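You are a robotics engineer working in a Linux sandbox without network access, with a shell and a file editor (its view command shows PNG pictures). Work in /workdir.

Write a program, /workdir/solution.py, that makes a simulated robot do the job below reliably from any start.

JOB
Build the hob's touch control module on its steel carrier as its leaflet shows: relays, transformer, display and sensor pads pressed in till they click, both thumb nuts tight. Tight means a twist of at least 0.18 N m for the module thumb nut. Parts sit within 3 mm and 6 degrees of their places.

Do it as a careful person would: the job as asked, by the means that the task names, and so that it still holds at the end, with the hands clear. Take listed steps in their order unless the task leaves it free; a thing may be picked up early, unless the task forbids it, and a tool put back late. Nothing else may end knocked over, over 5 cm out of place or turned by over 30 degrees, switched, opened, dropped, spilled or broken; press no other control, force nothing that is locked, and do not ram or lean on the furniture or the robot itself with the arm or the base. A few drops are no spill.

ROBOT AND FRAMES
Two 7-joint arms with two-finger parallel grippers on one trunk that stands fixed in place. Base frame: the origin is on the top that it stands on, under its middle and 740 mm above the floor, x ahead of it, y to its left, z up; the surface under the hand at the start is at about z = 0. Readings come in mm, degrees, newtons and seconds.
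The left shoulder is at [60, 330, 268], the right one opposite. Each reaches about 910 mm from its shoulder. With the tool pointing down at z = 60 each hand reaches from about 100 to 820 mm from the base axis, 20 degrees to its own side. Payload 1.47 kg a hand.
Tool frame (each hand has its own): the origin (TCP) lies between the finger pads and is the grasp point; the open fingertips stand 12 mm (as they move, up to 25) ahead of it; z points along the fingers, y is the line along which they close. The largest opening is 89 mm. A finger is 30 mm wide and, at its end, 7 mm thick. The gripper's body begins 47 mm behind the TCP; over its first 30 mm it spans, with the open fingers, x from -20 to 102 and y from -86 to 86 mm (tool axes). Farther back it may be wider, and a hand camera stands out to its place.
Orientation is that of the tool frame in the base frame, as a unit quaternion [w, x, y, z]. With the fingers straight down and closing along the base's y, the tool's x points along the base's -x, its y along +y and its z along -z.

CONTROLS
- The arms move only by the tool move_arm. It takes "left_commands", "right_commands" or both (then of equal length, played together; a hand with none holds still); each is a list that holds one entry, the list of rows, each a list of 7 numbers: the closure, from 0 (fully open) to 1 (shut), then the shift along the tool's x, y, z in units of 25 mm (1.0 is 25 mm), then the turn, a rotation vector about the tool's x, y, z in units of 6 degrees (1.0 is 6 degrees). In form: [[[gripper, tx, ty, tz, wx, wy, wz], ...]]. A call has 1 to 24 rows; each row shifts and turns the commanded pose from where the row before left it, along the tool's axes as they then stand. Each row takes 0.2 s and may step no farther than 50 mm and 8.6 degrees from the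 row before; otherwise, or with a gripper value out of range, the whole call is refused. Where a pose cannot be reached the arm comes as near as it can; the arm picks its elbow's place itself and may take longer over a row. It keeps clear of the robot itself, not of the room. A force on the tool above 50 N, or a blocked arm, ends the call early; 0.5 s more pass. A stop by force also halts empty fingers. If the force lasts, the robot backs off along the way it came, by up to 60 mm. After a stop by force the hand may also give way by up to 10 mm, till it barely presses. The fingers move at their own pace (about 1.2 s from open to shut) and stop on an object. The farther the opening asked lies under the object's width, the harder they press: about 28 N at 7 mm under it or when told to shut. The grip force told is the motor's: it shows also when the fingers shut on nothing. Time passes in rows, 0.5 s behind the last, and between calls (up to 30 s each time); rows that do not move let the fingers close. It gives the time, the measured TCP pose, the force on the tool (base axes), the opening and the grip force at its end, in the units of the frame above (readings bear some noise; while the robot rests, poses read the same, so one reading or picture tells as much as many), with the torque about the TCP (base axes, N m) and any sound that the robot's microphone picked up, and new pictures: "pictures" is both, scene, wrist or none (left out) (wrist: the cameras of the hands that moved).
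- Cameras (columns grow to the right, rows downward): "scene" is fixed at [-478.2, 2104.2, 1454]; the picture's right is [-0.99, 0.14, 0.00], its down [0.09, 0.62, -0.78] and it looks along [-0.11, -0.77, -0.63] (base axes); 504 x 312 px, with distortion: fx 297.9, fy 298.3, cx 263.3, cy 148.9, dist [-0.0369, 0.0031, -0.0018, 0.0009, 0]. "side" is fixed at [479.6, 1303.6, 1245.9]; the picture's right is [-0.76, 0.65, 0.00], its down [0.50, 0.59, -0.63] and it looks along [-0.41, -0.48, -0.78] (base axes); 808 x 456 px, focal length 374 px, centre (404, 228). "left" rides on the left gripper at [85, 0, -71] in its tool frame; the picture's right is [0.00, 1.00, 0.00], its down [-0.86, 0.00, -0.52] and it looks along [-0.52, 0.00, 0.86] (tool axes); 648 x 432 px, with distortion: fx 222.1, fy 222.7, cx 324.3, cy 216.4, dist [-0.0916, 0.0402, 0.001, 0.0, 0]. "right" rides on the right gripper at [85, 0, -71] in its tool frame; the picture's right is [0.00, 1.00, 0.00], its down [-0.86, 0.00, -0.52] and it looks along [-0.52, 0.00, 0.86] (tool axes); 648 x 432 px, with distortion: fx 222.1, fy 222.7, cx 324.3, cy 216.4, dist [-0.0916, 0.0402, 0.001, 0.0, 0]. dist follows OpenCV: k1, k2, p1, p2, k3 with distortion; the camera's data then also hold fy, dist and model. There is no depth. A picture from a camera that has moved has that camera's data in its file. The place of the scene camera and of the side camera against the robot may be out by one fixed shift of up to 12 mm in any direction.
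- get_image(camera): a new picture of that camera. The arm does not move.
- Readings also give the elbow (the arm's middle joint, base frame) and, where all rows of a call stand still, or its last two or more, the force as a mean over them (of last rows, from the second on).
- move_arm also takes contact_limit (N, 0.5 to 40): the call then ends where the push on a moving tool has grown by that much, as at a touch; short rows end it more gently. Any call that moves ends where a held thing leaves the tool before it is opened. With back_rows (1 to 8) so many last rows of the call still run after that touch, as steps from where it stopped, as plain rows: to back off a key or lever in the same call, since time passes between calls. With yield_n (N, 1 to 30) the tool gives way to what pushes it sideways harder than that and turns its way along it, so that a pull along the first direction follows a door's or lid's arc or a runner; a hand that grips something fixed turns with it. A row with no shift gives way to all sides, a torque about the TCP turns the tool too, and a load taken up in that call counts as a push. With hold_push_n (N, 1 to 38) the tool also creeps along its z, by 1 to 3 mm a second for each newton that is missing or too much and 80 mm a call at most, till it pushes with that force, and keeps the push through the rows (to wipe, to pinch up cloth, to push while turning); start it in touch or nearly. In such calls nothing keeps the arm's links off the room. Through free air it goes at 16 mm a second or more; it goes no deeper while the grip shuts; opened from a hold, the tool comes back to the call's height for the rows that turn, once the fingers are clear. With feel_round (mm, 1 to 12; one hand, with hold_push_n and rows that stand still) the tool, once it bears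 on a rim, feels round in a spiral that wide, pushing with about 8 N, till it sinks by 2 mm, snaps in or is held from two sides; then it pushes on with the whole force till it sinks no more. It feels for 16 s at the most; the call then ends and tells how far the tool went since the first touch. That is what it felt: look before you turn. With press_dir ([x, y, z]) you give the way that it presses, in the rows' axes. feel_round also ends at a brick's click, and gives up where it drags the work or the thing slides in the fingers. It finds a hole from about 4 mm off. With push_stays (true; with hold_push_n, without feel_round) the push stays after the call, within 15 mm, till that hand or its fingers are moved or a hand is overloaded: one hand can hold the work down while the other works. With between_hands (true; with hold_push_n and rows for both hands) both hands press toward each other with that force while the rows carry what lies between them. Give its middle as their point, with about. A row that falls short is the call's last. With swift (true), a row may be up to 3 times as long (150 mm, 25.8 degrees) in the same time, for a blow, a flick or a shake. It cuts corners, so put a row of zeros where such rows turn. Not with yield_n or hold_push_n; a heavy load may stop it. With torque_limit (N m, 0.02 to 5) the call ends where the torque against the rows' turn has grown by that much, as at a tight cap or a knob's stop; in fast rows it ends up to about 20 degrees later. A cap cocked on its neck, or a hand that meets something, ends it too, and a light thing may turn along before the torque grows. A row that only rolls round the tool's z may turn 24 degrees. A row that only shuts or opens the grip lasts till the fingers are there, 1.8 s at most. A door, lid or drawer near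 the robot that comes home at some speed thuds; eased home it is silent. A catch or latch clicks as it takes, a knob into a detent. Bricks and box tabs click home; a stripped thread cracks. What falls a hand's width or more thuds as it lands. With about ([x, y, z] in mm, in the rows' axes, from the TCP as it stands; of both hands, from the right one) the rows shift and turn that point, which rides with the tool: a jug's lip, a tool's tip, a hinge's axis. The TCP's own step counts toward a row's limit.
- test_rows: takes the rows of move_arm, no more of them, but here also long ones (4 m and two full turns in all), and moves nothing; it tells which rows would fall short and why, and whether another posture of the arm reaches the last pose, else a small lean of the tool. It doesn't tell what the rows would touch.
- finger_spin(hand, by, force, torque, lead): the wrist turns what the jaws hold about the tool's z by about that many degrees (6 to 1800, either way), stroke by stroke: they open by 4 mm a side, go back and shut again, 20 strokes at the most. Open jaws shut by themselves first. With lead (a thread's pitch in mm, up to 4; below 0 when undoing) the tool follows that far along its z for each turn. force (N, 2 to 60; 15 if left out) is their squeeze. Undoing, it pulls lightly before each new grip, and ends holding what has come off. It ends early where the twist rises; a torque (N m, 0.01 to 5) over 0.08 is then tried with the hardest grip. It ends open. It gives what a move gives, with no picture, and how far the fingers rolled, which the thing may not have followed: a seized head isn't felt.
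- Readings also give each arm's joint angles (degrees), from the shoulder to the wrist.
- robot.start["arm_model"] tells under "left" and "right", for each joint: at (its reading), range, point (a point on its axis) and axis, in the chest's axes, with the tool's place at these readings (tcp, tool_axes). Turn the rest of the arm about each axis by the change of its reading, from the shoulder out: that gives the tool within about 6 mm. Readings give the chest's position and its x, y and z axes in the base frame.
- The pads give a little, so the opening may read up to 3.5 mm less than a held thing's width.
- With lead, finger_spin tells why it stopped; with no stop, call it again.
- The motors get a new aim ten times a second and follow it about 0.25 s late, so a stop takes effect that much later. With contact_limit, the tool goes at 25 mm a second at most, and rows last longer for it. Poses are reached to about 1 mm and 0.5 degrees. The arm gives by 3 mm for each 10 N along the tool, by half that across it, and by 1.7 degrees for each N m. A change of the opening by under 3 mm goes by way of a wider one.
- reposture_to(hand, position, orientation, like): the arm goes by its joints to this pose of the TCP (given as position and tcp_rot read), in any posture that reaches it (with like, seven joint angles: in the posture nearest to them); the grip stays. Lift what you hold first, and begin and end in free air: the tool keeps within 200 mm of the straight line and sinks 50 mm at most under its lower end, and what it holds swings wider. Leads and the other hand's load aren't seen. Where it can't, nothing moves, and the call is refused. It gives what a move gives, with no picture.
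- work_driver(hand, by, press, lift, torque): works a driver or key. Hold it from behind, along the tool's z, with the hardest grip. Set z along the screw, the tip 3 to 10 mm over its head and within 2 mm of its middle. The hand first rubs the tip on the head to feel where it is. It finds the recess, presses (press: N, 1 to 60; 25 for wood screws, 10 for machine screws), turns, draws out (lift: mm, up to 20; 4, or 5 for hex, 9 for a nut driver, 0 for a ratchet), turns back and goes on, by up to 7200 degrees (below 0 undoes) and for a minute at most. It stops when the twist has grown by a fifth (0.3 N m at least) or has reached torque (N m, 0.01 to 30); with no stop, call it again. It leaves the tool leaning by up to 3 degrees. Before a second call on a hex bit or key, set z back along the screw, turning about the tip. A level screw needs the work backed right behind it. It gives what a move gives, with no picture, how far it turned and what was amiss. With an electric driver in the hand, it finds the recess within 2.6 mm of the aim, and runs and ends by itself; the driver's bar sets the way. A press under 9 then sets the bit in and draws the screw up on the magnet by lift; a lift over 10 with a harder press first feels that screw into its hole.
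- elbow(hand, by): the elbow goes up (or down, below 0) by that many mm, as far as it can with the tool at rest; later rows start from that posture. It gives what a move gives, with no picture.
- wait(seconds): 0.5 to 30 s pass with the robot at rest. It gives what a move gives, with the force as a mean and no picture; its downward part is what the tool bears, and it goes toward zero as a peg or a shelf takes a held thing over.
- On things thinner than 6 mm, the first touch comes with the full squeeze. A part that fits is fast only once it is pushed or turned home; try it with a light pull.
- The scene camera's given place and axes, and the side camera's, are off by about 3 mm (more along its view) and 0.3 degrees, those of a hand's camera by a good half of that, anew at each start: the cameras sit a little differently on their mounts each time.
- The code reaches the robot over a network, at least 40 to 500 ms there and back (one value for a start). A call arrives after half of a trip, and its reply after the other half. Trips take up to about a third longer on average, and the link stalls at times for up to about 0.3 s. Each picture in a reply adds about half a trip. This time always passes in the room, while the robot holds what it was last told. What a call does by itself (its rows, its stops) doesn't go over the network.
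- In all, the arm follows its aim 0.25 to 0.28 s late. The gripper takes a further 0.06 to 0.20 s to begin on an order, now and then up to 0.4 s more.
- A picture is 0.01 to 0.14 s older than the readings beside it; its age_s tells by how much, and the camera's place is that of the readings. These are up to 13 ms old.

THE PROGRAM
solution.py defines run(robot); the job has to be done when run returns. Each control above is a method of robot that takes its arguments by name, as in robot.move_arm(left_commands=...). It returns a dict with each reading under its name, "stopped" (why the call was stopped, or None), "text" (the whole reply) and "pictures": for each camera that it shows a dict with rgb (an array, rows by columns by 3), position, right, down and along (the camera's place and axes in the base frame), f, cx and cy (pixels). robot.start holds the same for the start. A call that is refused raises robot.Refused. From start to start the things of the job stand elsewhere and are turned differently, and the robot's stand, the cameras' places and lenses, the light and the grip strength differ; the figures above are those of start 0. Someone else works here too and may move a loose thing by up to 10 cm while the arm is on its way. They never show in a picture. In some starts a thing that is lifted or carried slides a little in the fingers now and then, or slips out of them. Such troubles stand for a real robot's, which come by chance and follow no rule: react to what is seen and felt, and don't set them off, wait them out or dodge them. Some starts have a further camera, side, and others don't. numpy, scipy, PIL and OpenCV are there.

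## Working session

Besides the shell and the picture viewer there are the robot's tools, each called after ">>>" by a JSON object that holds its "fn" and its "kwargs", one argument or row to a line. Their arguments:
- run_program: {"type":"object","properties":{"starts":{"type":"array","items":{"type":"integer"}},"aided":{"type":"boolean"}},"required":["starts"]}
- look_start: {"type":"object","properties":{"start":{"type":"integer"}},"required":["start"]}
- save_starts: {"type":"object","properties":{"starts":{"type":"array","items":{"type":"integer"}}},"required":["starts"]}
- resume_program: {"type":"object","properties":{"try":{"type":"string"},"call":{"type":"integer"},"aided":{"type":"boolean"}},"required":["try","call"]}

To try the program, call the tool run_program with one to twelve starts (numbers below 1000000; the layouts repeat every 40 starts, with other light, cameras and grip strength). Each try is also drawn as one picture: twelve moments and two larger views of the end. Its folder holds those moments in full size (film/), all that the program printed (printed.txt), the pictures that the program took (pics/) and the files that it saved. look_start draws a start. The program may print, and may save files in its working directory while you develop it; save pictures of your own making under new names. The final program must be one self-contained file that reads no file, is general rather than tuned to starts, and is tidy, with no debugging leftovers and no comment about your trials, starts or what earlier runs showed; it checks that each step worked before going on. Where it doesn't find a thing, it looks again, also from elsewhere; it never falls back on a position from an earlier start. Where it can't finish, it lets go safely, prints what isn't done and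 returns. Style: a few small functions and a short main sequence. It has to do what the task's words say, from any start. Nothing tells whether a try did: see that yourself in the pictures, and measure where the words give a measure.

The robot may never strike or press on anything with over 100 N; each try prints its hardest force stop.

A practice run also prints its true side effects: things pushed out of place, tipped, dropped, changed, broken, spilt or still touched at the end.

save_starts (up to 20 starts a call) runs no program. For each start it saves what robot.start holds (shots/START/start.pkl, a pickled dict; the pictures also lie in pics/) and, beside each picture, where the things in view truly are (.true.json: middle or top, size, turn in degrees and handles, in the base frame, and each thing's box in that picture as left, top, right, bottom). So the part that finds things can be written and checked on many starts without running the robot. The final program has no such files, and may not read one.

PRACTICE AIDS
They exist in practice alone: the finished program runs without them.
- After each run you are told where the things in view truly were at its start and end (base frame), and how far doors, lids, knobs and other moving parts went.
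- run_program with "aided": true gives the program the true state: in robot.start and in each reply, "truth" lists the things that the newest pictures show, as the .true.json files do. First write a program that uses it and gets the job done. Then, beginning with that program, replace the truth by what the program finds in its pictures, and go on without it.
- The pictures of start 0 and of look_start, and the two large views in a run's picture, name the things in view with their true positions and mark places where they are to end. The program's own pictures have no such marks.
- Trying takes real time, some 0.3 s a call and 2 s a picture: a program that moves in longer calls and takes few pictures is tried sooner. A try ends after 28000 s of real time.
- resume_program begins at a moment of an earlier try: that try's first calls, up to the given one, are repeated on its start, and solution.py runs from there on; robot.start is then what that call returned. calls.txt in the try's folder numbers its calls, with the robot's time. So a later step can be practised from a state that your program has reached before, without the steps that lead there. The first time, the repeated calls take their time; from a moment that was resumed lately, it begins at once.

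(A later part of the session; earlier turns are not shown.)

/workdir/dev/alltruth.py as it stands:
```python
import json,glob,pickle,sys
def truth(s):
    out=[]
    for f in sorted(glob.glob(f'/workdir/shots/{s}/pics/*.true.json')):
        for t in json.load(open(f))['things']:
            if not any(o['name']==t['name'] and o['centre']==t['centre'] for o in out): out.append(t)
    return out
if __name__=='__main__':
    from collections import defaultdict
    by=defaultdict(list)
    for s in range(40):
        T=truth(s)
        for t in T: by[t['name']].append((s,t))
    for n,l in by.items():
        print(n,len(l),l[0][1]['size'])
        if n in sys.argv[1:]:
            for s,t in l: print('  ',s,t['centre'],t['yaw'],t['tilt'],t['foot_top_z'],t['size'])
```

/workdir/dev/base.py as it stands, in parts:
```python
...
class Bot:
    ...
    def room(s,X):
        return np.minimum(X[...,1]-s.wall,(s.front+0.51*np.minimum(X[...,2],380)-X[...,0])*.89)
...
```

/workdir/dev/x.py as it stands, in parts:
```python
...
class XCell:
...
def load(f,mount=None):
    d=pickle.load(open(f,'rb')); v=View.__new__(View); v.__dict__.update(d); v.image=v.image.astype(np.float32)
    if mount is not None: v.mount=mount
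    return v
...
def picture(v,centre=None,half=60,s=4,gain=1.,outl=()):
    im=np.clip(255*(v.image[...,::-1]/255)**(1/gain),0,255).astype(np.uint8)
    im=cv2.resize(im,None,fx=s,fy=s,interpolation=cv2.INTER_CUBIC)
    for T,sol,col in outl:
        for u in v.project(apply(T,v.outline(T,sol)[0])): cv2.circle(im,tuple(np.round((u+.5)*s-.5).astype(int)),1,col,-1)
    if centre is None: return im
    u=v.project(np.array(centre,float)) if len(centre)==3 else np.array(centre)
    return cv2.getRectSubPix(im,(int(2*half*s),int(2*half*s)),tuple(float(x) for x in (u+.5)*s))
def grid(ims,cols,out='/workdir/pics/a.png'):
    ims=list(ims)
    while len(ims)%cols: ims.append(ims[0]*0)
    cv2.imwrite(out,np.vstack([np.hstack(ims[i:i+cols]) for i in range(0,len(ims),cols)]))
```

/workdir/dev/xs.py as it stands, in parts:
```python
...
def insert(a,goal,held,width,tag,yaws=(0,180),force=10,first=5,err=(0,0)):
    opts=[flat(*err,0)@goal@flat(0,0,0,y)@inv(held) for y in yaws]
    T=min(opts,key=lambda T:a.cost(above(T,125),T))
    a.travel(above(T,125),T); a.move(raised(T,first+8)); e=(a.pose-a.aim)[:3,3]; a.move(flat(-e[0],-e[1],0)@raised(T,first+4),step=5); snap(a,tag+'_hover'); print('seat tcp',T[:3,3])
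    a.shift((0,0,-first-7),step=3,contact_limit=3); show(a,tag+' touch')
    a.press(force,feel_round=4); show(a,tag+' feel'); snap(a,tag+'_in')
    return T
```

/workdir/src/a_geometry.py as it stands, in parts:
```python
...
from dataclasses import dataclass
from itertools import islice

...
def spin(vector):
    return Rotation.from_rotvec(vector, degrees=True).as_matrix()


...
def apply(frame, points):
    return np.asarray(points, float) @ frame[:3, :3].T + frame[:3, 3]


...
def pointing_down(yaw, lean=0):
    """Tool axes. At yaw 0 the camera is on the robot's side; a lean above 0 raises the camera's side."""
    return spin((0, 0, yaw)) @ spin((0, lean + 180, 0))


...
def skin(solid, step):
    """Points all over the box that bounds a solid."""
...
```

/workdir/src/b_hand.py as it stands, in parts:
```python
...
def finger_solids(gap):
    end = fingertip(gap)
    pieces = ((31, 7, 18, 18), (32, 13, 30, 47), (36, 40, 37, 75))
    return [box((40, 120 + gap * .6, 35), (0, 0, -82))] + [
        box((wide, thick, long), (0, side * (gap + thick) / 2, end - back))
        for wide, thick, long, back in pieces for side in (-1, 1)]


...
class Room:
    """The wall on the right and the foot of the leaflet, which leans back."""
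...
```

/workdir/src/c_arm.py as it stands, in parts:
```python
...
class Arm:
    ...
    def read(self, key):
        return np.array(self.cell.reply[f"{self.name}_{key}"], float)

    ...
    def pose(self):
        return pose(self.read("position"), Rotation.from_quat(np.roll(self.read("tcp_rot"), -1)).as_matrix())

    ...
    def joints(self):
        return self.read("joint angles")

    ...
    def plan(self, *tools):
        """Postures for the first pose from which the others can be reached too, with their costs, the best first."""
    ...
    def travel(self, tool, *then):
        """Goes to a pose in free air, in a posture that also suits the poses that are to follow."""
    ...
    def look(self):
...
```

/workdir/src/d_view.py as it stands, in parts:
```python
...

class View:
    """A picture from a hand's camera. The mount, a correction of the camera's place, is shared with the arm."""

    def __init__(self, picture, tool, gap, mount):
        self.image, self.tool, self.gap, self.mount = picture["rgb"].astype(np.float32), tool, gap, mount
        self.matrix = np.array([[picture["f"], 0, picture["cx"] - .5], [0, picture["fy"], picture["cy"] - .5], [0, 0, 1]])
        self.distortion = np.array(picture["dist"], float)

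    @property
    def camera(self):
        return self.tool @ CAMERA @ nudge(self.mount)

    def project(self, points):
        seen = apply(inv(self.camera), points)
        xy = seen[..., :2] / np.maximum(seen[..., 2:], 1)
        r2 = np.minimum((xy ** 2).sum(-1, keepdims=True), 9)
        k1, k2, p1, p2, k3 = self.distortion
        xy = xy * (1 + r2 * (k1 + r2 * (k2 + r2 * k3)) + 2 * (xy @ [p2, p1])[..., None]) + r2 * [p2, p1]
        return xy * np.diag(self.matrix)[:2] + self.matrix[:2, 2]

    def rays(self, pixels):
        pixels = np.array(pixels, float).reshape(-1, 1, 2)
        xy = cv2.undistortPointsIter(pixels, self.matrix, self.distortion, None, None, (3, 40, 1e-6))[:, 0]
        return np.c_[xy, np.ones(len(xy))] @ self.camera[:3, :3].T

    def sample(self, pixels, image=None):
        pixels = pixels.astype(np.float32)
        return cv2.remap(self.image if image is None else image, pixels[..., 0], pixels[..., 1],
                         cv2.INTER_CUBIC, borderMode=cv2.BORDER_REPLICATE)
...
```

>>> {"fn": "resume_program", "kwargs": {
  "try": "025_start0",
  "call": 245,
  "aided": true
}}

```text
start 0: the program ran to its end; ended at 745 s after 87 calls; force stops 0; side effects: none; picture: runs/027_start0/film.png
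truly, at the start (base frame, mm): module carrier middle [366.0, 106.0, 37.0], turned 164.0 degrees; brown power board middle [319.0, 430.0, 28.0], turned -89.0 degrees; green touch board middle [429.0, 432.0, 29.0], turned -89.0 degrees; white spacer middle [347.0, 254.0, 15.0], turned 169.0 degrees; white spacer middle [302.0, -295.0, 15.0], turned 32.0 degrees; blue relay middle [179.0, -171.0, 10.0], turned -115.0 degrees; blue relay middle [440.0, -340.0, 10.0], turned -56.0 degrees; blue relay middle [223.0, -17.0, 8.0], turned -161.0 degrees; small transformer middle [308.0, -40.0, 21.0], turned 69.0 degrees; digit display middle [277.0, -128.0, 16.0], turned -79.0 degrees; sensor pad middle [188.0, 4.0, 8.0], turned -71.0 degrees; sensor pad middle [459.0, -202.0, 8.0], turned -55.0 degrees; sensor pad middle [485.0, -36.0, 8.0], turned 101.0 degrees; module thumb nut middle [457.0, -91.0, 8.0], turned 168.0 degrees; module thumb nut middle [376.0, -21.0, 7.0], turned 13.0 degrees; leaflet middle [625.0, -267.0, 133.0], turned -90.0 degrees
truly, at the end (base frame, mm): module carrier middle [363.0, 108.0, 37.0], turned 164.0 degrees; brown power board middle [364.0, 108.0, 28.0], turned 164.0 degrees; green touch board middle [363.0, 108.0, 62.0], turned 164.0 degrees; blue relay middle [150.0, -53.0, 10.0], turned -71.0 degrees; digit display middle [346.0, 113.0, 68.0], turned -16.0 degrees; sensor pad middle [431.0, 88.0, 68.0], turned -87.0 degrees; sensor pad middle [397.0, 98.0, 68.0], turned -41.0 degrees; module thumb nut middle [457.0, -91.0, 8.0], turned 168.0 degrees; module thumb nut middle [263.0, 136.0, 67.0], turned -157.0 degrees; leaflet middle [625.0, 160.0, 133.0], turned -90.0 degrees; kit board with a blue mat middle [334.0, -160.0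, 11.0], turned -90.0 degrees; ribbed kit board middle [379.0, 431.0, 12.0], turned -89.0 degrees; leaflet middle [625.0, -267.0, 133.0], turned -90.0 degrees
0], -16.0, 0, [61.0, 75.0])]
   truth [([346.0, 113.0, 68.0], -16.0, 0, [61.0, 75.0])]
[364.16 107.75  61.41  -0.12   0.2  164.16] 0.7434017595307918
[484.77 -36.34   0.57  -0.     0.02  -0.  ] 0.9285714285714286
grip pad 667.8 [486.8 -34.7  27. ] F [-0.3, 0.0, -0.4] T [0.06, -0.03, 0.01] gap 0.1 21.0 []
[ 458.94 -201.55    0.61    0.01    0.02   -0.  ] 0.8690476190476191
grip pad 691.9 [ 460.3 -201.2   34.6] F [-0.4, -0.2, 1.0] T [0.0, 0.02, 0.0] gap 15.6 28.3 []
[  -0.95   -1.06   34.6  -179.89   -0.08   60.  ] [  -1.63    0.1    34.63 -179.9    -0.08   60.  ] 1.0
seat tcp [398.65  99.07  94.72] [398.5  99.8 108.3]
pad1 touch 701.1 [398.6 100.1 100.7] F [0.9, 0.8, -0.3] T [0.02, -0.01, 0.03] gap 15.6 28.0 ["stopped in row 5 (right hand): the force on the tool changed by as much as was asked; the commanded pose now lies on the row's line, as far along as t"]
   truth [([188.0, 4.0, 8.0], -71.0, 0, [0.0, 15.0]), ([398.0, 98.0, 74.0], -41.0, 1, [66.0, 82.0]), ([459.0, -31.0, 8.0], 146.0, 0, [0.0, 15.0])]
pad1 press 6 703.5 [398.1  99.7  94.8] F [-3.4, -1.8, 6.0] T [-0.09, 0.01, 0.02] gap 15.2 28.1 ['heard: snap']
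   truth [([188.0, 4.0, 8.0], -71.0, 0, [0.0, 15.0]), ([398.0, 99.0, 68.0], -41.0, 1, [60.0, 75.0]), ([459.0, -31.0, 8.0], 146.0, 0, [0.0, 15.0])]
   truth [([188.0, 4.0, 8.0], -71.0, 0, [0.0, 15.0]), ([398.0, 99.0, 68.0], -41.0, 0, [60.0, 75.0]), ([459.0, -31.0, 8.0], 146.0, 0, [0.0, 15.0])]
[188.7    3.95   0.35   0.02   0.01  -0.  ] 0.9880952380952381
grip pad 727.3 [188.6   5.1  26.5] F [-0.1, -0.5, 0.1] T [-0.02, 0.0, 0.0] gap 16.0 28.3 []
[  -1.07    0.1    26.5  -179.82   -0.     89.84] [  -2.29    0.05   26.52 -179.82   -0.01   89.84] 1.0
seat tcp [433.09  89.64  86.75] [432.5  88.8  99.2]
pad2 touch 738.5 [433.5  89.3  92.8] F [-0.8, -0.7, 0.8] T [0.01, 0.02, -0.03] gap 16.0 28.5 ["stopped in row 5 (right hand): the force on the tool changed by as much as was asked; the commanded pose now lies on the row's line, as far along as t"]
   truth [([432.0, 89.0, 74.0], -87.0, 1, [67.0, 82.0]), ([397.0, 99.0, 68.0], -41.0, 0, [60.0, 75.0]), ([459.0, -31.0, 8.0], 146.0, 0, [0.0, 15.0])]
pad2 press 6 740.9 [431.6  89.2  86.7] F [-1.3, 0.2, -1.8] T [-0.04, -0.11, -0.04] gap 16.0 27.6 ['heard: snap']
   truth [([431.0, 88.0, 69.0], -86.0, 1, [61.0, 76.0]), ([398.0, 98.0, 68.0], -41.0, 0, [61.0, 76.0]), ([459.0, -31.0, 8.0], 146.0, 0, [0.0, 15.0])]
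   truth [([431.0, 88.0, 68.0], -87.0, 0, [60.0, 75.0]), ([397.0, 98.0, 68.0], -41.0, 0, [60.0, 75.0])]
```

```bash
cd /workdir; cat runs/027_start0/printed.txt | cut -c1-230
```

```text
grip disp 613.3 [ 277.8 -127.3   37.3] F [0.5, -0.6, -0.2] T [-0.02, 0.01, -0.01] gap 18.1 27.7 []
seat tcp [345.83 113.77  88.3 ] [345.2 113.4  98.5]
disp touch 623.3 [345.7 112.8  89.3] F [-0.6, -1.5, 0.9] T [0.0, 0.04, 0.02] gap 18.1 28.2 ["stopped in row 5 (right hand): the force on the tool changed by as much as was asked; the commanded pose now lies on the row's line, as f
   truth [([346.0, 113.0, 68.0], -16.0, 0, [61.0, 75.0])]
disp press 6 625.7 [345.9 113.1  89. ] F [-1.2, -1.1, 7.1] T [-0.06, 0.08, 0.02] gap 18.1 28.3 []
disp press 9 627.2 [345.9 113.5  89. ] F [-2.2, -1.6, 7.5] T [-0.07, 0.04, 0.0] gap 18.1 27.8 ['heard: snap']
   truth [([346.0, 113.0, 68.0], -16.0, 0, [61.0, 75.0])]
   truth [([346.0, 113.0, 68.0], -16.0, 0, [61.0, 75.0])]
[364.16 107.75  61.41  -0.12   0.2  164.16] 0.7434017595307918
[484.77 -36.34   0.57  -0.     0.02  -0.  ] 0.9285714285714286
grip pad 667.8 [486.8 -34.7  27. ] F [-0.3, 0.0, -0.4] T [0.06, -0.03, 0.01] gap 0.1 21.0 []
[ 458.94 -201.55    0.61    0.01    0.02   -0.  ] 0.8690476190476191
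grip pad 691.9 [ 460.3 -201.2   34.6] F [-0.4, -0.2, 1.0] T [0.0, 0.02, 0.0] gap 15.6 28.3 []
[  -0.95   -1.06   34.6  -179.89   -0.08   60.  ] [  -1.63    0.1    34.63 -179.9    -0.08   60.  ] 1.0
seat tcp [398.65  99.07  94.72] [398.5  99.8 108.3]
pad1 touch 701.1 [398.6 100.1 100.7] F [0.9, 0.8, -0.3] T [0.02, -0.01, 0.03] gap 15.6 28.0 ["stopped in row 5 (right hand): the force on the tool changed by as much as was asked; the commanded pose now lies on the row's line, as 
   truth [([188.0, 4.0, 8.0], -71.0, 0, [0.0, 15.0]), ([398.0, 98.0, 74.0], -41.0, 1, [66.0, 82.0]), ([459.0, -31.0, 8.0], 146.0, 0, [0.0, 15.0])]
pad1 press 6 703.5 [398.1  99.7  94.8] F [-3.4, -1.8, 6.0] T [-0.09, 0.01, 0.02] gap 15.2 28.1 ['heard: snap']
   truth [([188.0, 4.0, 8.0], -71.0, 0, [0.0, 15.0]), ([398.0, 99.0, 68.0], -41.0, 1, [60.0, 75.0]), ([459.0, -31.0, 8.0], 146.0, 0, [0.0, 15.0])]
   truth [([188.0, 4.0, 8.0], -71.0, 0, [0.0, 15.0]), ([398.0, 99.0, 68.0], -41.0, 0, [60.0, 75.0]), ([459.0, -31.0, 8.0], 146.0, 0, [0.0, 15.0])]
[188.7    3.95   0.35   0.02   0.01  -0.  ] 0.9880952380952381
grip pad 727.3 [188.6   5.1  26.5] F [-0.1, -0.5, 0.1] T [-0.02, 0.0, 0.0] gap 16.0 28.3 []
[  -1.07    0.1    26.5  -179.82   -0.     89.84] [  -2.29    0.05   26.52 -179.82   -0.01   89.84] 1.0
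seat tcp [433.09  89.64  86.75] [432.5  88.8  99.2]
pad2 touch 738.5 [433.5  89.3  92.8] F [-0.8, -0.7, 0.8] T [0.01, 0.02, -0.03] gap 16.0 28.5 ["stopped in row 5 (right hand): the force on the tool changed by as much as was asked; the commanded pose now lies on the row's line, as
   truth [([432.0, 89.0, 74.0], -87.0, 1, [67.0, 82.0]), ([397.0, 99.0, 68.0], -41.0, 0, [60.0, 75.0]), ([459.0, -31.0, 8.0], 146.0, 0, [0.0, 15.0])]
pad2 press 6 740.9 [431.6  89.2  86.7] F [-1.3, 0.2, -1.8] T [-0.04, -0.11, -0.04] gap 16.0 27.6 ['heard: snap']
   truth [([431.0, 88.0, 69.0], -86.0, 1, [61.0, 76.0]), ([398.0, 98.0, 68.0], -41.0, 0, [61.0, 76.0]), ([459.0, -31.0, 8.0], 146.0, 0, [0.0, 15.0])]
   truth [([431.0, 88.0, 68.0], -87.0, 0, [60.0, 75.0]), ([397.0, 98.0, 68.0], -41.0, 0, [60.0, 75.0])]
```

```bash
cd /workdir
cat > /tmp/s.py <<'E'
import sys; sys.path.insert(0,'/workdir/dev')
from alltruth import truth
import collections
for s in range(40):
    T=truth(s); out=[]; n=collections.Counter()
    for t in T:
        k=t['name'].split()[-1]
        if k in('relay','pad','nut','spacer','display','transformer'):
            n[k]+=1
            if t['tilt']>5: out.append(f"{k[:4]}{t['tilt']}(z{t['foot_top_z'][0]:.0f})")
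    print(s,sum(n.values()),' '.join(out))
print(truth(0)[0])
E
python /tmp/s.py
```

```text
0 12 rela90(z0) tran10(z6) nut12(z-2)
1 13 spac90(z-3)
2 13 rela90(z0) pad136(z-1) nut12(z-2)
3 11 tran14(z0)
4 12 rela90(z0)
5 13 pad93(z-2) pad88(z-3)
6 11 
7 13 
8 13 rela90(z0) rela90(z0) tran21(z0) disp22(z0)
9 12 
10 13 disp10(z5)
11 10 
12 13 spac90(z-3)
13 10 pad93(z-3) nut90(z-5)
14 13 rela90(z0)
15 12 spac90(z-3) pad180(z0)
16 12 spac90(z-3) rela29(z0) rela90(z0)
17 13 spac90(z-3)
18 10 nut41(z-7) nut47(z-7)
19 11 pad93(z-2) nut41(z-7)
20 13 
21 13 
22 11 disp10(z5) pad10(z7)
23 13 disp18(z0) pad180(z0) nut41(z-7)
24 10 
25 13 pad10(z7) nut46(z-7)
26 11 rela10(z7) pad180(z0)
27 13 rela90(z0) pad88(z-3) pad180(z0)
28 13 pad90(z-1) pad93(z-2) nut180(z0)
29 11 rela90(z0)
30 13 rela90(z0)
31 13 
32 13 spac90(z-3) rela90(z0) nut11(z-2)
33 11 rela90(z0) pad93(z-2)
34 11 spac90(z-3) rela90(z0) rela90(z0) disp16(z0)
35 11 rela90(z0)
36 13 rela90(z0) rela90(z0) disp90(z0) pad90(z-3)
37 12 spac90(z-3) pad93(z-3)
38 13 rela90(z0)
39 13 rela90(z0) pad90(z-1)
{'name': 'module carrier', 'centre': [366.0, 106.0, 37.0], 'size': [270.0, 90.0, 74.0], 'yaw': 164.0, 'tilt': 0, 'foot_top_z': [0.0, 74.0], 'box': [284, 26, 387, 214]}
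```

```bash
cd /workdir; cat > /tmp/s.py <<'E'
import sys; sys.path.insert(0,'/workdir/dev')
from x import *
from alltruth import truth
import itertools
for s in range(40):
    T=truth(s); st=pickle.load(open(f'shots/{s}/start.pkl','rb'))
    P=[t for t in T if t['name'].split()[-1] in('relay','pad','nut','spacer','display','transformer')]
    d=sorted((round(norm(np.subtract(a['centre'][:2],b['centre'][:2]))),a['name'].split()[-1][:3],b['name'].split()[-1][:3]) for a,b in itertools.combinations(P,2))[:2]
    print(s,[(t['centre'][:2],t['yaw']) for t in T if 'leaf' in t['name']][:1],st['right_position'],'miny',min(t['centre'][1] for t in P),d)
E
python /tmp/s.py
```

```text
0 [([625.0, -267.0], -90.0)] [416.4, -201.7, 276.4] miny -340.0 [(41, 'rel', 'pad'), (62, 'pad', 'nut')]
1 [] [384.7, -71.8, 310.4] miny -292.0 [(51, 'rel', 'pad'), (54, 'spa', 'nut')]
2 [] [152.8, -608.9, 292.0] miny -561.0 [(31, 'dis', 'pad'), (46, 'rel', 'pad')]
3 [([625.0, -467.0], -90.0)] [412.5, -490.5, 254.2] miny -509.0 [(49, 'spa', 'nut'), (72, 'spa', 'pad')]
4 [([525.0, -140.0], -90.0)] [66.0, -623.6, 347.8] miny -657.0 [(52, 'pad', 'nut'), (58, 'tra', 'pad')]
5 [] [302.7, -404.3, 292.8] miny -373.0 [(57, 'spa', 'pad'), (60, 'dis', 'nut')]
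6 [([625.0, 160.0], -90.0)] [370.4, -125.8, 320.8] miny -350.0 [(70, 'rel', 'rel'), (75, 'rel', 'pad')]
7 [] [362.9, -352.2, 360.3] miny -359.0 [(41, 'rel', 'pad'), (64, 'rel', 'nut')]
8 [] [356.9, -161.2, 329.8] miny -319.0 [(60, 'rel', 'pad'), (68, 'rel', 'pad')]
9 [] [364.4, -143.7, 334.9] miny -253.0 [(45, 'spa', 'rel'), (58, 'tra', 'nut')]
10 [] [356.6, -162.0, 333.8] miny -359.0 [(42, 'rel', 'pad'), (51, 'rel', 'rel')]
11 [([575.0, -317.0], -90.0)] [399.2, -234.1, 289.6] miny -391.0 [(55, 'rel', 'nut'), (56, 'spa', 'rel')]
12 [] [388.0, -252.1, 293.5] miny -330.0 [(54, 'spa', 'rel'), (63, 'rel', 'rel')]
13 [([625.0, 110.0], -90.0)] [527.5, -82.7, 359.2] miny -340.0 [(49, 'dis', 'pad'), (55, 'spa', 'tra')]
14 [] [351.1, -173.4, 349.5] miny -360.0 [(34, 'spa', 'pad'), (52, 'spa', 'rel')]
15 [([625.0, 160.0], -90.0)] [412.6, -209.5, 277.4] miny -342.0 [(50, 'spa', 'rel'), (65, 'dis', 'nut')]
16 [([575.0, 10.0], -90.0)] [392.2, -507.0, 343.4] miny -500.0 [(46, 'rel', 'pad'), (66, 'rel', 'pad')]
17 [] [369.4, -129.5, 352.2] miny -296.0 [(54, 'pad', 'nut'), (61, 'spa', 'tra')]
18 [([625.0, 160.0], -90.0)] [384.9, -73.6, 350.5] miny -333.0 [(56, 'spa', 'nut'), (63, 'nut', 'nut')]
19 [([625.0, -267.0], -90.0)] [397.5, -237.1, 267.5] miny -355.0 [(44, 'rel', 'rel'), (49, 'rel', 'nut')]
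20 [] [375.8, -110.8, 330.6] miny -313.0 [(69, 'rel', 'pad'), (71, 'rel', 'nut')]
21 [] [376.7, -107.2, 303.2] miny -343.0 [(42, 'rel', 'rel'), (42, 'spa', 'pad')]
22 [([625.0, 160.0], -90.0)] [365.5, -380.7, 329.6] miny -380.0 [(40, 'pad', 'nut'), (70, 'pad', 'pad')]
23 [] [376.5, -107.7, 323.9] miny -352.0 [(52, 'rel', 'tra'), (63, 'pad', 'pad')]
24 [([625.0, 60.0], -90.0)] [462.6, -418.2, 313.2] miny -468.0 [(39, 'rel', 'rel'), (40, 'pad', 'nut')]
25 [] [369.0, -279.5, 350.8] miny -322.0 [(50, 'spa', 'nut'), (78, 'rel', 'dis')]
26 [([625.0, 110.0], -90.0)] [419.4, -195.7, 271.6] miny -364.0 [(62, 'rel', 'pad'), (70, 'rel', 'tra')]
27 [] [422.9, -187.7, 281.6] miny -353.0 [(57, 'rel', 'pad'), (59, 'tra', 'pad')]
28 [] [384.9, -361.5, 344.6] miny -458.0 [(64, 'tra', 'pad'), (69, 'spa', 'nut')]
29 [([625.0, -267.0], -90.0)] [388.4, -251.9, 304.8] miny -371.0 [(48, 'spa', 'pad'), (58, 'spa', 'rel')]
30 [] [399.2, -234.0, 288.2] miny -348.0 [(50, 'rel', 'pad'), (66, 'spa', 'spa')]
31 [] [486.3, -121.0, 271.5] miny -349.0 [(47, 'rel', 'pad'), (53, 'dis', 'pad')]
32 [] [420.7, -193.0, 289.8] miny -382.0 [(46, 'rel', 'pad'), (59, 'dis', 'pad')]
33 [([625.0, 160.0], -90.0)] [350.3, -174.8, 347.5] miny -346.0 [(50, 'nut', 'nut'), (82, 'spa', 'pad')]
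34 [([625.0, 160.0], -90.0)] [390.4, -248.7, 289.8] miny -322.0 [(55, 'dis', 'pad'), (64, 'rel', 'rel')]
35 [([575.0, -90.0], -90.0)] [66.1, -623.6, 349.7] miny -582.0 [(39, 'rel', 'rel'), (62, 'pad', 'nut')]
36 [] [395.7, -240.0, 329.4] miny -336.0 [(35, 'tra', 'pad'), (44, 'rel', 'pad')]
37 [([575.0, 160.0], -90.0)] [359.7, -154.7, 315.2] miny -302.0 [(58, 'rel', 'pad'), (60, 'rel', 'rel')]
38 [] [429.6, -322.8, 348.8] miny -395.0 [(52, 'spa', 'rel'), (57, 'rel', 'rel')]
39 [] [360.3, -445.2, 335.4] miny -529.0 [(53, 'rel', 'rel'), (56, 'rel', 'pad')]
```

```bash
cd /workdir; cat > /tmp/v.py <<'E'
import sys; sys.path.insert(0,'/workdir/dev')
from x import *
ims=[cv2.imread(f'shots/{s}/pics/000_{h}.png') for s in (3,8,18,36) for h in ('left','right')]
grid(ims,2)
E
python /tmp/v.py
```

```text
(no output)
```

View /workdir/pics/a.png

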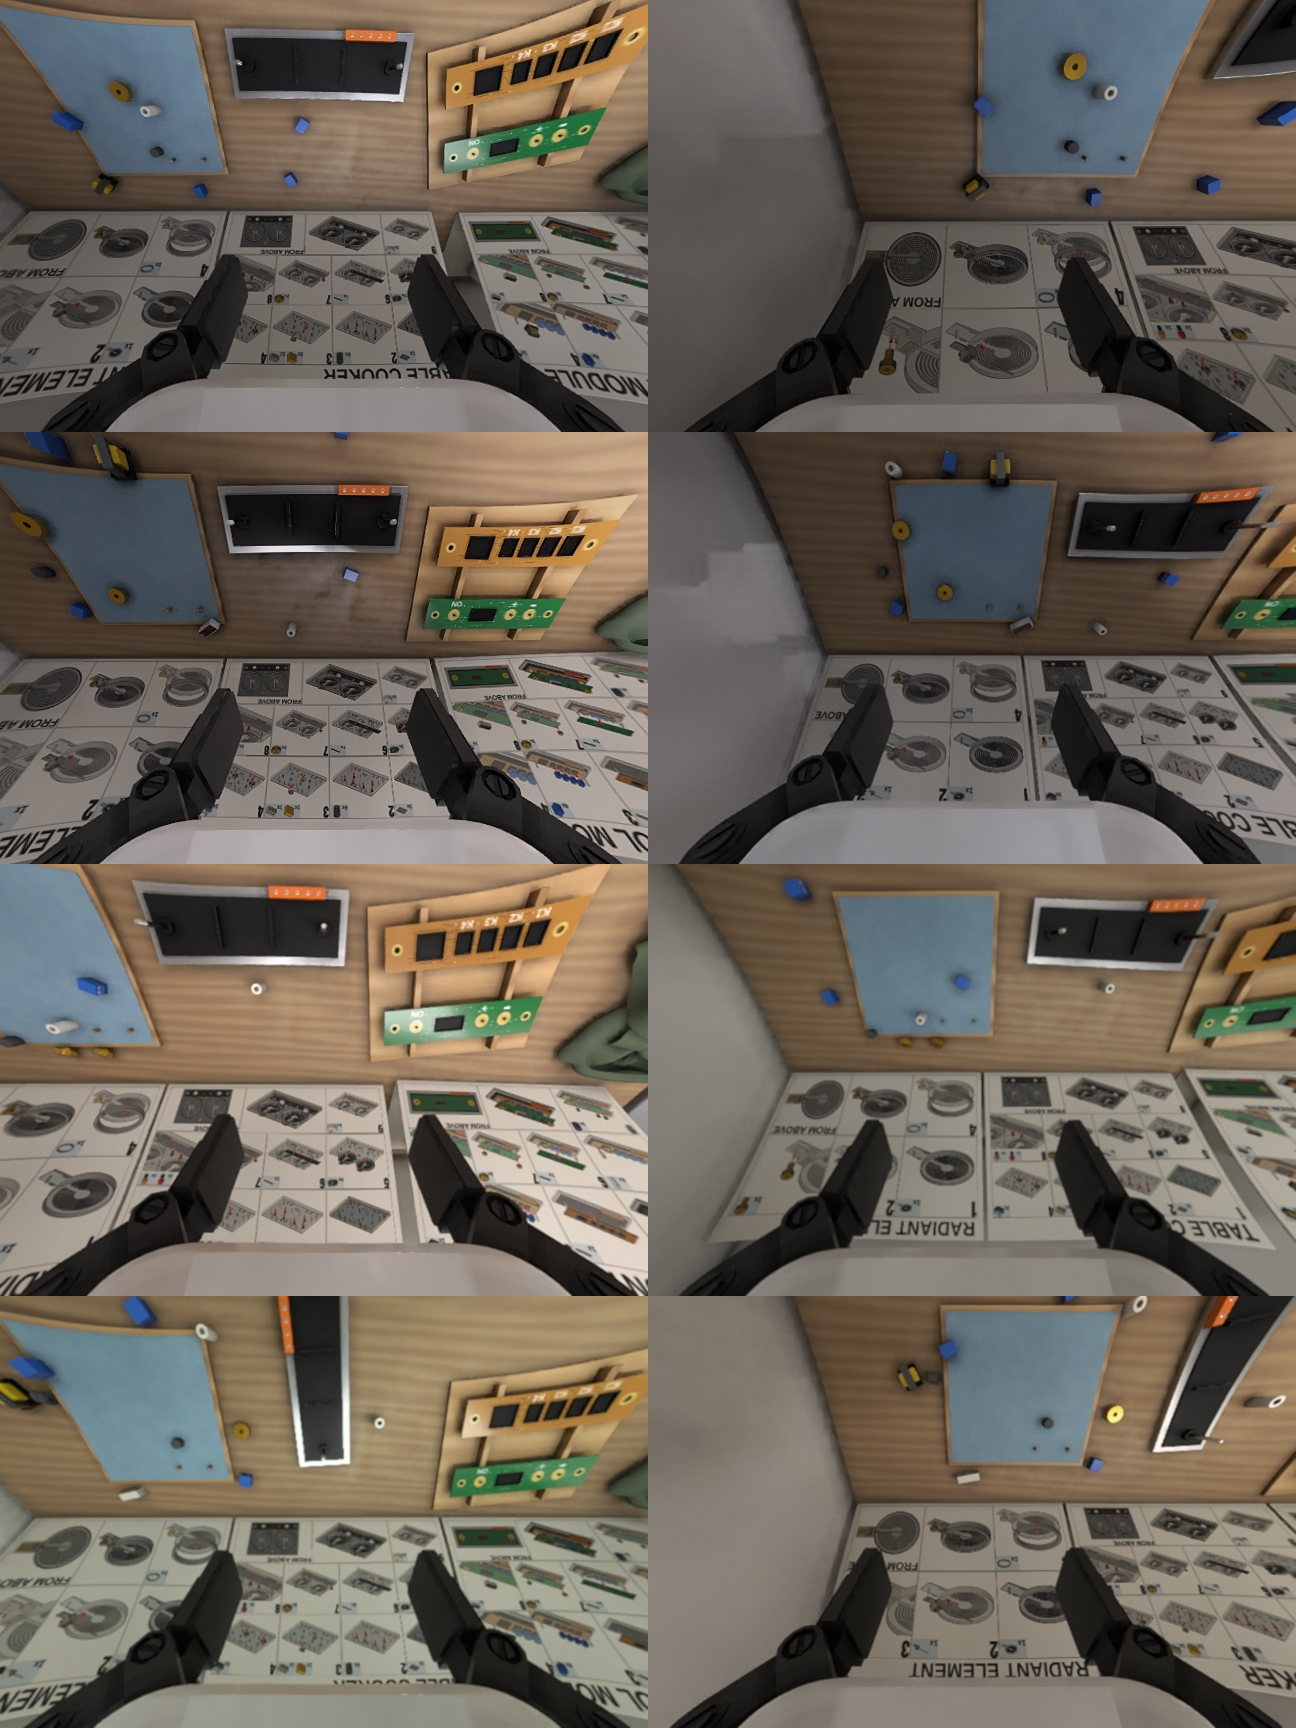

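```bash
cd /workdir; cat > /tmp/s.py <<'E'
import sys; sys.path.insert(0,'/workdir/dev')
from x import *
def startview(st,h):
    p=st['pictures'][h]
    given = pose(p["position"], np.stack([p[axis] for axis in ("right", "down", "along")], 1))
    return View(p,given@inv(CAMERA),88.7,np.zeros(6))
def ch(c):
    l=np.log(c+2); return np.stack([l[...,2]-l[...,0],l[...,1]-(l[...,0]+l[...,2])/2,l.mean(-1)],-1)
for s in range(0,40,2):
    st=pickle.load(open(f'shots/{s}/start.pkl','rb'))
    out=[]
    for h in('left','right'):
        v=startview(st,h); c=ch(cv2.blur(v.image,(3,3)))
        g=np.median(c[405:430,260:390].reshape(-1,3),0)
        top=c[:372].reshape(-1,3); w=top[(top[:,0]<g[0]-.25)&(top[:,2]>3.5)]; wood=np.median(w,0); 
        m=top[(top[:,0]>g[0]+.12)&(top[:,2]>4)]
        out+=[g,wood-g,np.std(w,0),np.median(m,0)-wood]
    print(s,*out)
E
python /tmp/s.py
```

```text
0 [-0.11  0.01  5.17] [-0.39  0.04 -0.39] [0.15 0.05 0.29] [0.76 0.   0.1 ] [-0.14  0.01  4.88] [-0.43  0.04 -0.7 ] [0.1  0.05 0.25] [0.79 0.   0.41]
2 [-0.04 -0.01  5.14] [-0.38  0.03 -0.29] [0.17 0.06 0.46] [ 0.72  0.   -0.29] [-0.03  0.01  4.92] [-0.4   0.02 -0.62] [0.09 0.03 0.27] [0.71 0.01 0.11]
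4 [0.02 0.   5.09] [-0.47  0.04 -0.75] [0.14 0.07 0.23] [ 0.65  0.38 -0.14] [0.02 0.   5.24] [-0.43  0.03 -0.77] [0.04 0.02 0.17] [0.76 0.01 0.04]
6 [-0.19  0.    5.09] [-0.48  0.05 -0.8 ] [0.15 0.05 0.3 ] [ 0.81 -0.01  0.16] [-0.15  0.01  5.07] [-0.47  0.04 -0.87] [0.1  0.04 0.16] [ 0.79 -0.    0.27]
8 [-0.02 -0.02  5.18] [-0.44  0.04 -0.75] [0.17 0.06 0.42] [ 0.76  0.   -0.11] [ 0.02 -0.02  5.  ] [-0.47  0.04 -0.96] [0.12 0.04 0.28] [0.79 0.   0.26]
10 [-0.08  0.01  5.2 ] [-0.46  0.04 -0.8 ] [0.13 0.04 0.3 ] [ 0.78 -0.    0.18] [-0.13 -0.01  5.22] [-0.47  0.04 -0.86] [0.1  0.03 0.21] [0.78 0.   0.26]
12 [-0.1   0.01  5.07] [-0.37  0.04 -0.19] [0.19 0.06 0.35] [ 0.75  0.   -0.13] [0.01 0.04 4.87] [-0.4   0.03 -0.61] [0.1  0.04 0.32] [0.76 0.01 0.33]
14 [-0.15  0.03  4.98] [-0.49  0.05 -0.77] [0.15 0.04 0.21] [ 0.81 -0.01  0.24] [-0.08  0.01  4.82] [-0.47  0.04 -0.75] [0.11 0.04 0.15] [ 0.8  -0.    0.29]
16 [0.02 0.   5.07] [-0.46  0.04 -0.81] [0.12 0.05 0.21] [0.78 0.   0.25] [-0.01  0.02  4.78] [-0.46  0.04 -0.8 ] [0.12 0.04 0.17] [0.8  0.   0.35]
18 [-0.1  -0.01  5.06] [-0.39  0.04 -0.2 ] [0.15 0.04 0.24] [0.76 0.   0.07] [-0.08  0.01  4.91] [-0.39  0.03 -0.35] [0.13 0.03 0.23] [0.77 0.01 0.2 ]
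20 [-0.05 -0.01  5.11] [-0.47  0.04 -0.81] [0.14 0.05 0.22] [ 0.79 -0.01  0.26] [-0.01  0.    5.12] [-0.46  0.04 -0.93] [0.11 0.03 0.16] [0.79 0.   0.31]
22 [-0.08 -0.    5.07] [-0.49  0.04 -0.84] [0.12 0.04 0.18] [ 0.79 -0.    0.29] [-0.06  0.    4.99] [-0.45  0.03 -0.74] [0.08 0.03 0.17] [0.77 0.   0.32]
24 [-0.04  0.    4.97] [-0.49  0.05 -0.82] [0.16 0.06 0.19] [ 0.79 -0.    0.2 ] [-0.01  0.01  4.97] [-0.44  0.03 -0.85] [0.08 0.04 0.15] [0.77 0.   0.3 ]
26 [-0.08  0.01  5.33] [-0.47  0.04 -0.63] [0.13 0.04 0.26] [ 0.78 -0.    0.21] [-0.11 -0.01  5.2 ] [-0.47  0.04 -0.69] [0.09 0.04 0.17] [0.78 0.   0.28]
28 [-0.1   0.    4.93] [-0.5   0.04 -0.89] [0.08 0.04 0.16] [ 0.82 -0.01  0.33] [-0.1   0.01  4.79] [-0.47  0.04 -0.81] [0.08 0.03 0.15] [ 0.8  -0.    0.35]
30 [-0.13  0.01  5.27] [-0.48  0.04 -0.89] [0.12 0.04 0.24] [ 0.78 -0.    0.19] [-0.07  0.02  5.26] [-0.46  0.04 -0.76] [0.08 0.03 0.17] [0.76 0.   0.29]
32 [-0.05  0.02  5.23] [-0.46  0.04 -0.94] [0.11 0.04 0.21] [0.78 0.   0.17] [-0.14  0.01  5.19] [-0.47  0.04 -0.86] [0.08 0.03 0.18] [0.76 0.   0.3 ]
34 [-0.04  0.01  5.08] [-0.43  0.04 -0.59] [0.2  0.07 0.34] [ 0.78  0.   -0.14] [-0.05 -0.01  5.  ] [-0.45  0.03 -0.95] [0.11 0.03 0.26] [0.78 0.   0.34]
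36 [-0.07  0.04  4.99] [-0.39  0.04 -0.22] [0.15 0.05 0.24] [0.76 0.01 0.13] [-0.12  0.01  4.89] [-0.39  0.03 -0.34] [0.12 0.03 0.25] [0.76 0.01 0.27]
38 [0.   0.01 4.81] [-0.41  0.03 -0.2 ] [0.09 0.04 0.24] [0.77 0.01 0.12] [-0.14 -0.01  5.02] [-0.39  0.03 -0.45] [0.09 0.04 0.21] [0.74 0.01 0.31]
```

```bash
cd /workdir; python - <<'E'
import re
s=open('src/d_view.py').read()
s=s.replace('''        self.distortion = np.array(picture["dist"], float)

''','''        self.distortion = np.array(picture["dist"], float)

    @cached_property
    def tones(self):
        """Blueness, greenness and lightness, as logarithms. The gripper's body serves as white."""
        colours = np.log(cv2.GaussianBlur(self.image, (0, 0), .6) + 4)
        red, green, blue = np.moveaxis(colours - np.median(colours[405:, 260:390], (0, 1)), -1, 0)
        tones = np.stack([blue - red, green - (red + blue) / 2, (red + green + blue) / 3], -1)
        tones[..., 2] -= np.median(np.append(tones[..., 2][is_wood(tones)], -.7))
        return tones

    @cached_property
    def clear(self):
        """Which pixels the gripper leaves free."""
        mask = np.zeros(self.image.shape[:2], np.uint8)
        mask[2:372, 2:-2] = 1
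        for solid in finger_solids(self.gap):
            rim = cv2.convexHull(self.project(apply(self.tool, skin(solid, 12))).astype(np.int32))
            cv2.fillConvexPoly(mask, rim, 0)
        return mask

''')
s=s.replace('''class View:''','''def is_wood(tones):
    return (np.abs(tones[..., 0] + .47) < .2) & (np.abs(tones[..., 1] - .04) < .1)


class View:''')
open('src/d_view.py','w').write(s)
s=open('src/a_geometry.py').read()
s=s.replace('from itertools import islice','from functools import cached_property\nfrom itertools import combinations, islice')
open('src/a_geometry.py','w').write(s)
E
cat > dev/room.py <<'E'
from x import *
def startview(st,h):
    p=st['pictures'][h]
    given = pose(p["position"], np.stack([p[axis] for axis in ("right", "down", "along")], 1))
    return View(p,given@inv(CAMERA),88.7,np.zeros(6))
def chart(low,high,z,cell):
    x,y=np.meshgrid(np.arange(low[0],high[0],cell),np.arange(low[1],high[1],cell),indexing='ij')
    return np.stack([x,y,np.full_like(x,z)],-1).astype(float)
def ortho(v,P,im):
    px=v.project(P).astype(np.float32)
    seen=cv2.remap(v.clear,px[...,0],px[...,1],cv2.INTER_NEAREST)>0
    return cv2.remap(im,px[...,0],px[...,1],cv2.INTER_LINEAR),seen
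def measure_room(views):
    P=chart((0,-900),(700,400),0,3)
    wood=np.zeros(P.shape[:2],bool)
    for v in views:
        t,seen=ortho(v,P,v.tones); wood|=cv2.morphologyEx((is_wood(t)&seen).astype(np.uint8),cv2.MORPH_OPEN,np.ones((5,5)))>0
    ys=np.where(wood,P[...,1],0).min(1)[wood.any(1)]; xs=np.where(wood,P[...,0],0).max(0)[wood.any(0)]
    return Room(np.percentile(ys,25),np.percentile(xs,60))
if __name__=='__main__':
    from alltruth import truth
    for s in range(40):
        st=pickle.load(open(f'/workdir/shots/{s}/start.pkl','rb'))
        r=measure_room([startview(st,h) for h in('left','right')])
        print(s,r,[(t['centre'][:2]) for t in truth(s) if 'leaf' in t['name']][:1],st['right_elbow'][1])
E
cd dev; python room.py
```

```text
0 Room(wall=np.float64(-483.0), front=np.float64(531.0)) [[625.0, -267.0]] -367.6
1 Room(wall=np.float64(-483.0), front=np.float64(528.0)) [] -340.4
2 Room(wall=np.float64(-684.0), front=np.float64(525.0)) [] -211.6
3 Room(wall=np.float64(-684.0), front=np.float64(528.0)) [[625.0, -467.0]] -240.6
4 Room(wall=np.float64(-783.0), front=np.float64(429.0)) [[525.0, -140.0]] -202.4
5 Room(wall=np.float64(-489.0), front=np.float64(531.0)) [] -142.3
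6 Room(wall=np.float64(-477.0), front=np.float64(528.0)) [[625.0, 160.0]] -374.9
7 Room(wall=np.float64(-492.0), front=np.float64(426.0)) [] -185.0
8 Room(wall=np.float64(-480.0), front=np.float64(531.0)) [] -369.5
9 Room(wall=np.float64(-483.0), front=np.float64(528.0)) [] -370.5
10 Room(wall=np.float64(-486.0), front=np.float64(531.0)) [] -367.6
11 Room(wall=np.float64(-534.0), front=np.float64(477.0)) [[575.0, -317.0]] -416.0
12 Room(wall=np.float64(-486.0), front=np.float64(528.0)) [] -366.5
13 Room(wall=np.float64(-528.0), front=np.float64(528.0)) [[625.0, 110.0]] -298.4
14 Room(wall=np.float64(-483.0), front=np.float64(528.0)) [] -364.2
15 Room(wall=np.float64(-480.0), front=np.float64(528.0)) [[625.0, 160.0]] -357.9
16 Room(wall=np.float64(-636.0), front=np.float64(480.0)) [[575.0, 10.0]] -254.3
17 Room(wall=np.float64(-531.0), front=np.float64(531.0)) [] -398.3
18 Room(wall=np.float64(-477.0), front=np.float64(528.0)) [[625.0, 160.0]] -340.0
19 Room(wall=np.float64(-483.0), front=np.float64(528.0)) [[625.0, -267.0]] -357.5
20 Room(wall=np.float64(-489.0), front=np.float64(528.0)) [] -377.0
21 Room(wall=np.float64(-480.0), front=np.float64(480.0)) [] -375.5
22 Room(wall=np.float64(-489.0), front=np.float64(528.0)) [[625.0, 160.0]] -202.6
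23 Room(wall=np.float64(-480.0), front=np.float64(528.0)) [] -370.0
24 Room(wall=np.float64(-585.0), front=np.float64(531.0)) [[625.0, 60.0]] -260.5
25 Room(wall=np.float64(-486.0), front=np.float64(531.0)) [] -157.3
26 Room(wall=np.float64(-531.0), front=np.float64(531.0)) [[625.0, 110.0]] -419.3
27 Room(wall=np.float64(-483.0), front=np.float64(528.0)) [] -364.2
28 Room(wall=np.float64(-588.0), front=np.float64(531.0)) [] -196.6
29 Room(wall=np.float64(-483.0), front=np.float64(528.0)) [[625.0, -267.0]] -366.0
30 Room(wall=np.float64(-483.0), front=np.float64(531.0)) [] -360.5
31 Room(wall=np.float64(-480.0), front=np.float64(531.0)) [] -309.9
32 Room(wall=np.float64(-531.0), front=np.float64(531.0)) [] -407.6
33 Room(wall=np.float64(-480.0), front=np.float64(528.0)) [[625.0, 160.0]] -364.5
34 Room(wall=np.float64(-480.0), front=np.float64(531.0)) [[625.0, 160.0]] -362.5
35 Room(wall=np.float64(-735.0), front=np.float64(483.0)) [[575.0, -90.0]] -202.5
36 Room(wall=np.float64(-483.0), front=np.float64(528.0)) [] -359.2
37 Room(wall=np.float64(-483.0), front=np.float64(477.0)) [[575.0, 160.0]] -374.2
38 Room(wall=np.float64(-531.0), front=np.float64(528.0)) [] -191.6
39 Room(wall=np.float64(-684.0), front=np.float64(528.0)) [] -214.3
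```

```bash
cd /workdir
cat > dev/collect.py <<'E'
from room import *
def viewpoint(point, yaw, lean, height, slant):
    turn = pointing_down(yaw, lean)
    eye = turn @ CAMERA[:3, 3]
    back = (height + eye[2] - point[2]) * np.tan(np.radians(slant))
    place = np.array(point, float) - spin((0, 0, yaw)) @ (back, 0, 0) - eye
    return pose((*place[:2], height), turn)
def survey(c):
    vs=[]
    n=int((430-c.room.wall-170)/220)+2
    for k,y in enumerate(np.linspace(430,c.room.wall+170,n)):
        for x in ((140,c.room.front-140) if k%2 else (c.room.front-140,140)):
            a=c.left if y>-20 else c.right
            opts=[(a.cost(T),T) for T in (viewpoint((x,y,0),yaw,20,215,10) for yaw in range(0,360,45))]
            cost,T=min(opts,key=lambda o:o[0])
            if cost==np.inf: print('no survey view',x,y); continue
            try: a.travel(T)
            except Trouble as e: print(e); continue
            v=a.look(); v.hand=a.name; v.alltruth=c.reply.get('truth'); vs.append(v)
    return vs
def circle(c,point,arms,height=112):
    best=None
    for a in arms:
        tools={yaw:viewpoint(point,yaw,-10,height,35) for yaw in range(0,360,30)}
        costs={yaw:a.cost(T) for yaw,T in tools.items()}
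        for yaws in combinations(tools,3):
            gaps=np.diff(yaws+(yaws[0]+360,))
            score=sum(costs[y] for y in yaws)/3+np.abs(gaps-120).sum()/40
            if best is None or score<best[0]: best=(score,a,[tools[y] for y in yaws],yaws)
    score,a,tools,yaws=best
    print('circle',np.round(point),a.name,yaws,round(score,1))
    if score==np.inf: return []
    tools.sort(key=lambda T:a.plan(T)[0][1][6])
    if a.joints[6]>0: tools.reverse()
    vs=[]
    for T in tools:
        try: a.travel(T)
        except Trouble as e: print(e); continue
        v=a.look(); v.hand=a.name; v.alltruth=c.reply.get('truth'); vs.append(v)
    return vs
def pack(v):
    d={k:x for k,x in v.__dict__.items() if k not in('tones','clear')}; d['image']=v.image.astype(np.uint8); return d
def unpack(d):
    v=View.__new__(View); v.__dict__.update(d); v.image=v.image.astype(np.float32); return v
def run(robot):
    t0=time.time()
    r=measure_room([startview(robot.start,h) for h in('left','right')])
    c=XCell(robot,r.wall,r.front); print(r)
    data={'room':(r.wall,r.front)}
    try:
        vs=survey(c); data['survey']=[pack(v) for v in vs]; print('survey',len(vs),c.reply['t'],time.time()-t0)
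        things=[]
        for v in vs:
            for t in v.alltruth:
                if not any(o['name']==t['name'] and norm(np.subtract(o['centre'],t['centre']))<8 for o in things): things.append(t)
        data['things']=things
        car=next(t for t in things if 'carrier' in t['name'])
        for a in (c.left,c.right): data['carrier_'+a.name]=[pack(v) for v in circle(c,(*car['centre'][:2],15),[a],150)]
        parts=[t for t in things if t['name'].split()[-1] in('relay','pad','nut','spacer','display','transformer')]
        print(len(parts),'parts'); data['parts']=[]
        for t in sorted(parts,key=lambda t:t['centre'][1]):
            p=np.array([*t['centre'][:2],10])+np.r_[np.random.normal(size=2)*2,0]
            near=norm(p[:2]-(60,-330))<200 or p[1]>100
            data['parts'].append((t,[pack(v) for v in circle(c,p,c.arms if near else [c.right])]))
    finally:
        pickle.dump(data,open('data.pk','wb')); print('done',c.reply['t'],time.time()-t0,time.process_time())
E
cat > solution.py <<'E'
import sys; sys.path.insert(0,'/workdir/dev')
from collect import run
E
```

```text
(no output)
```

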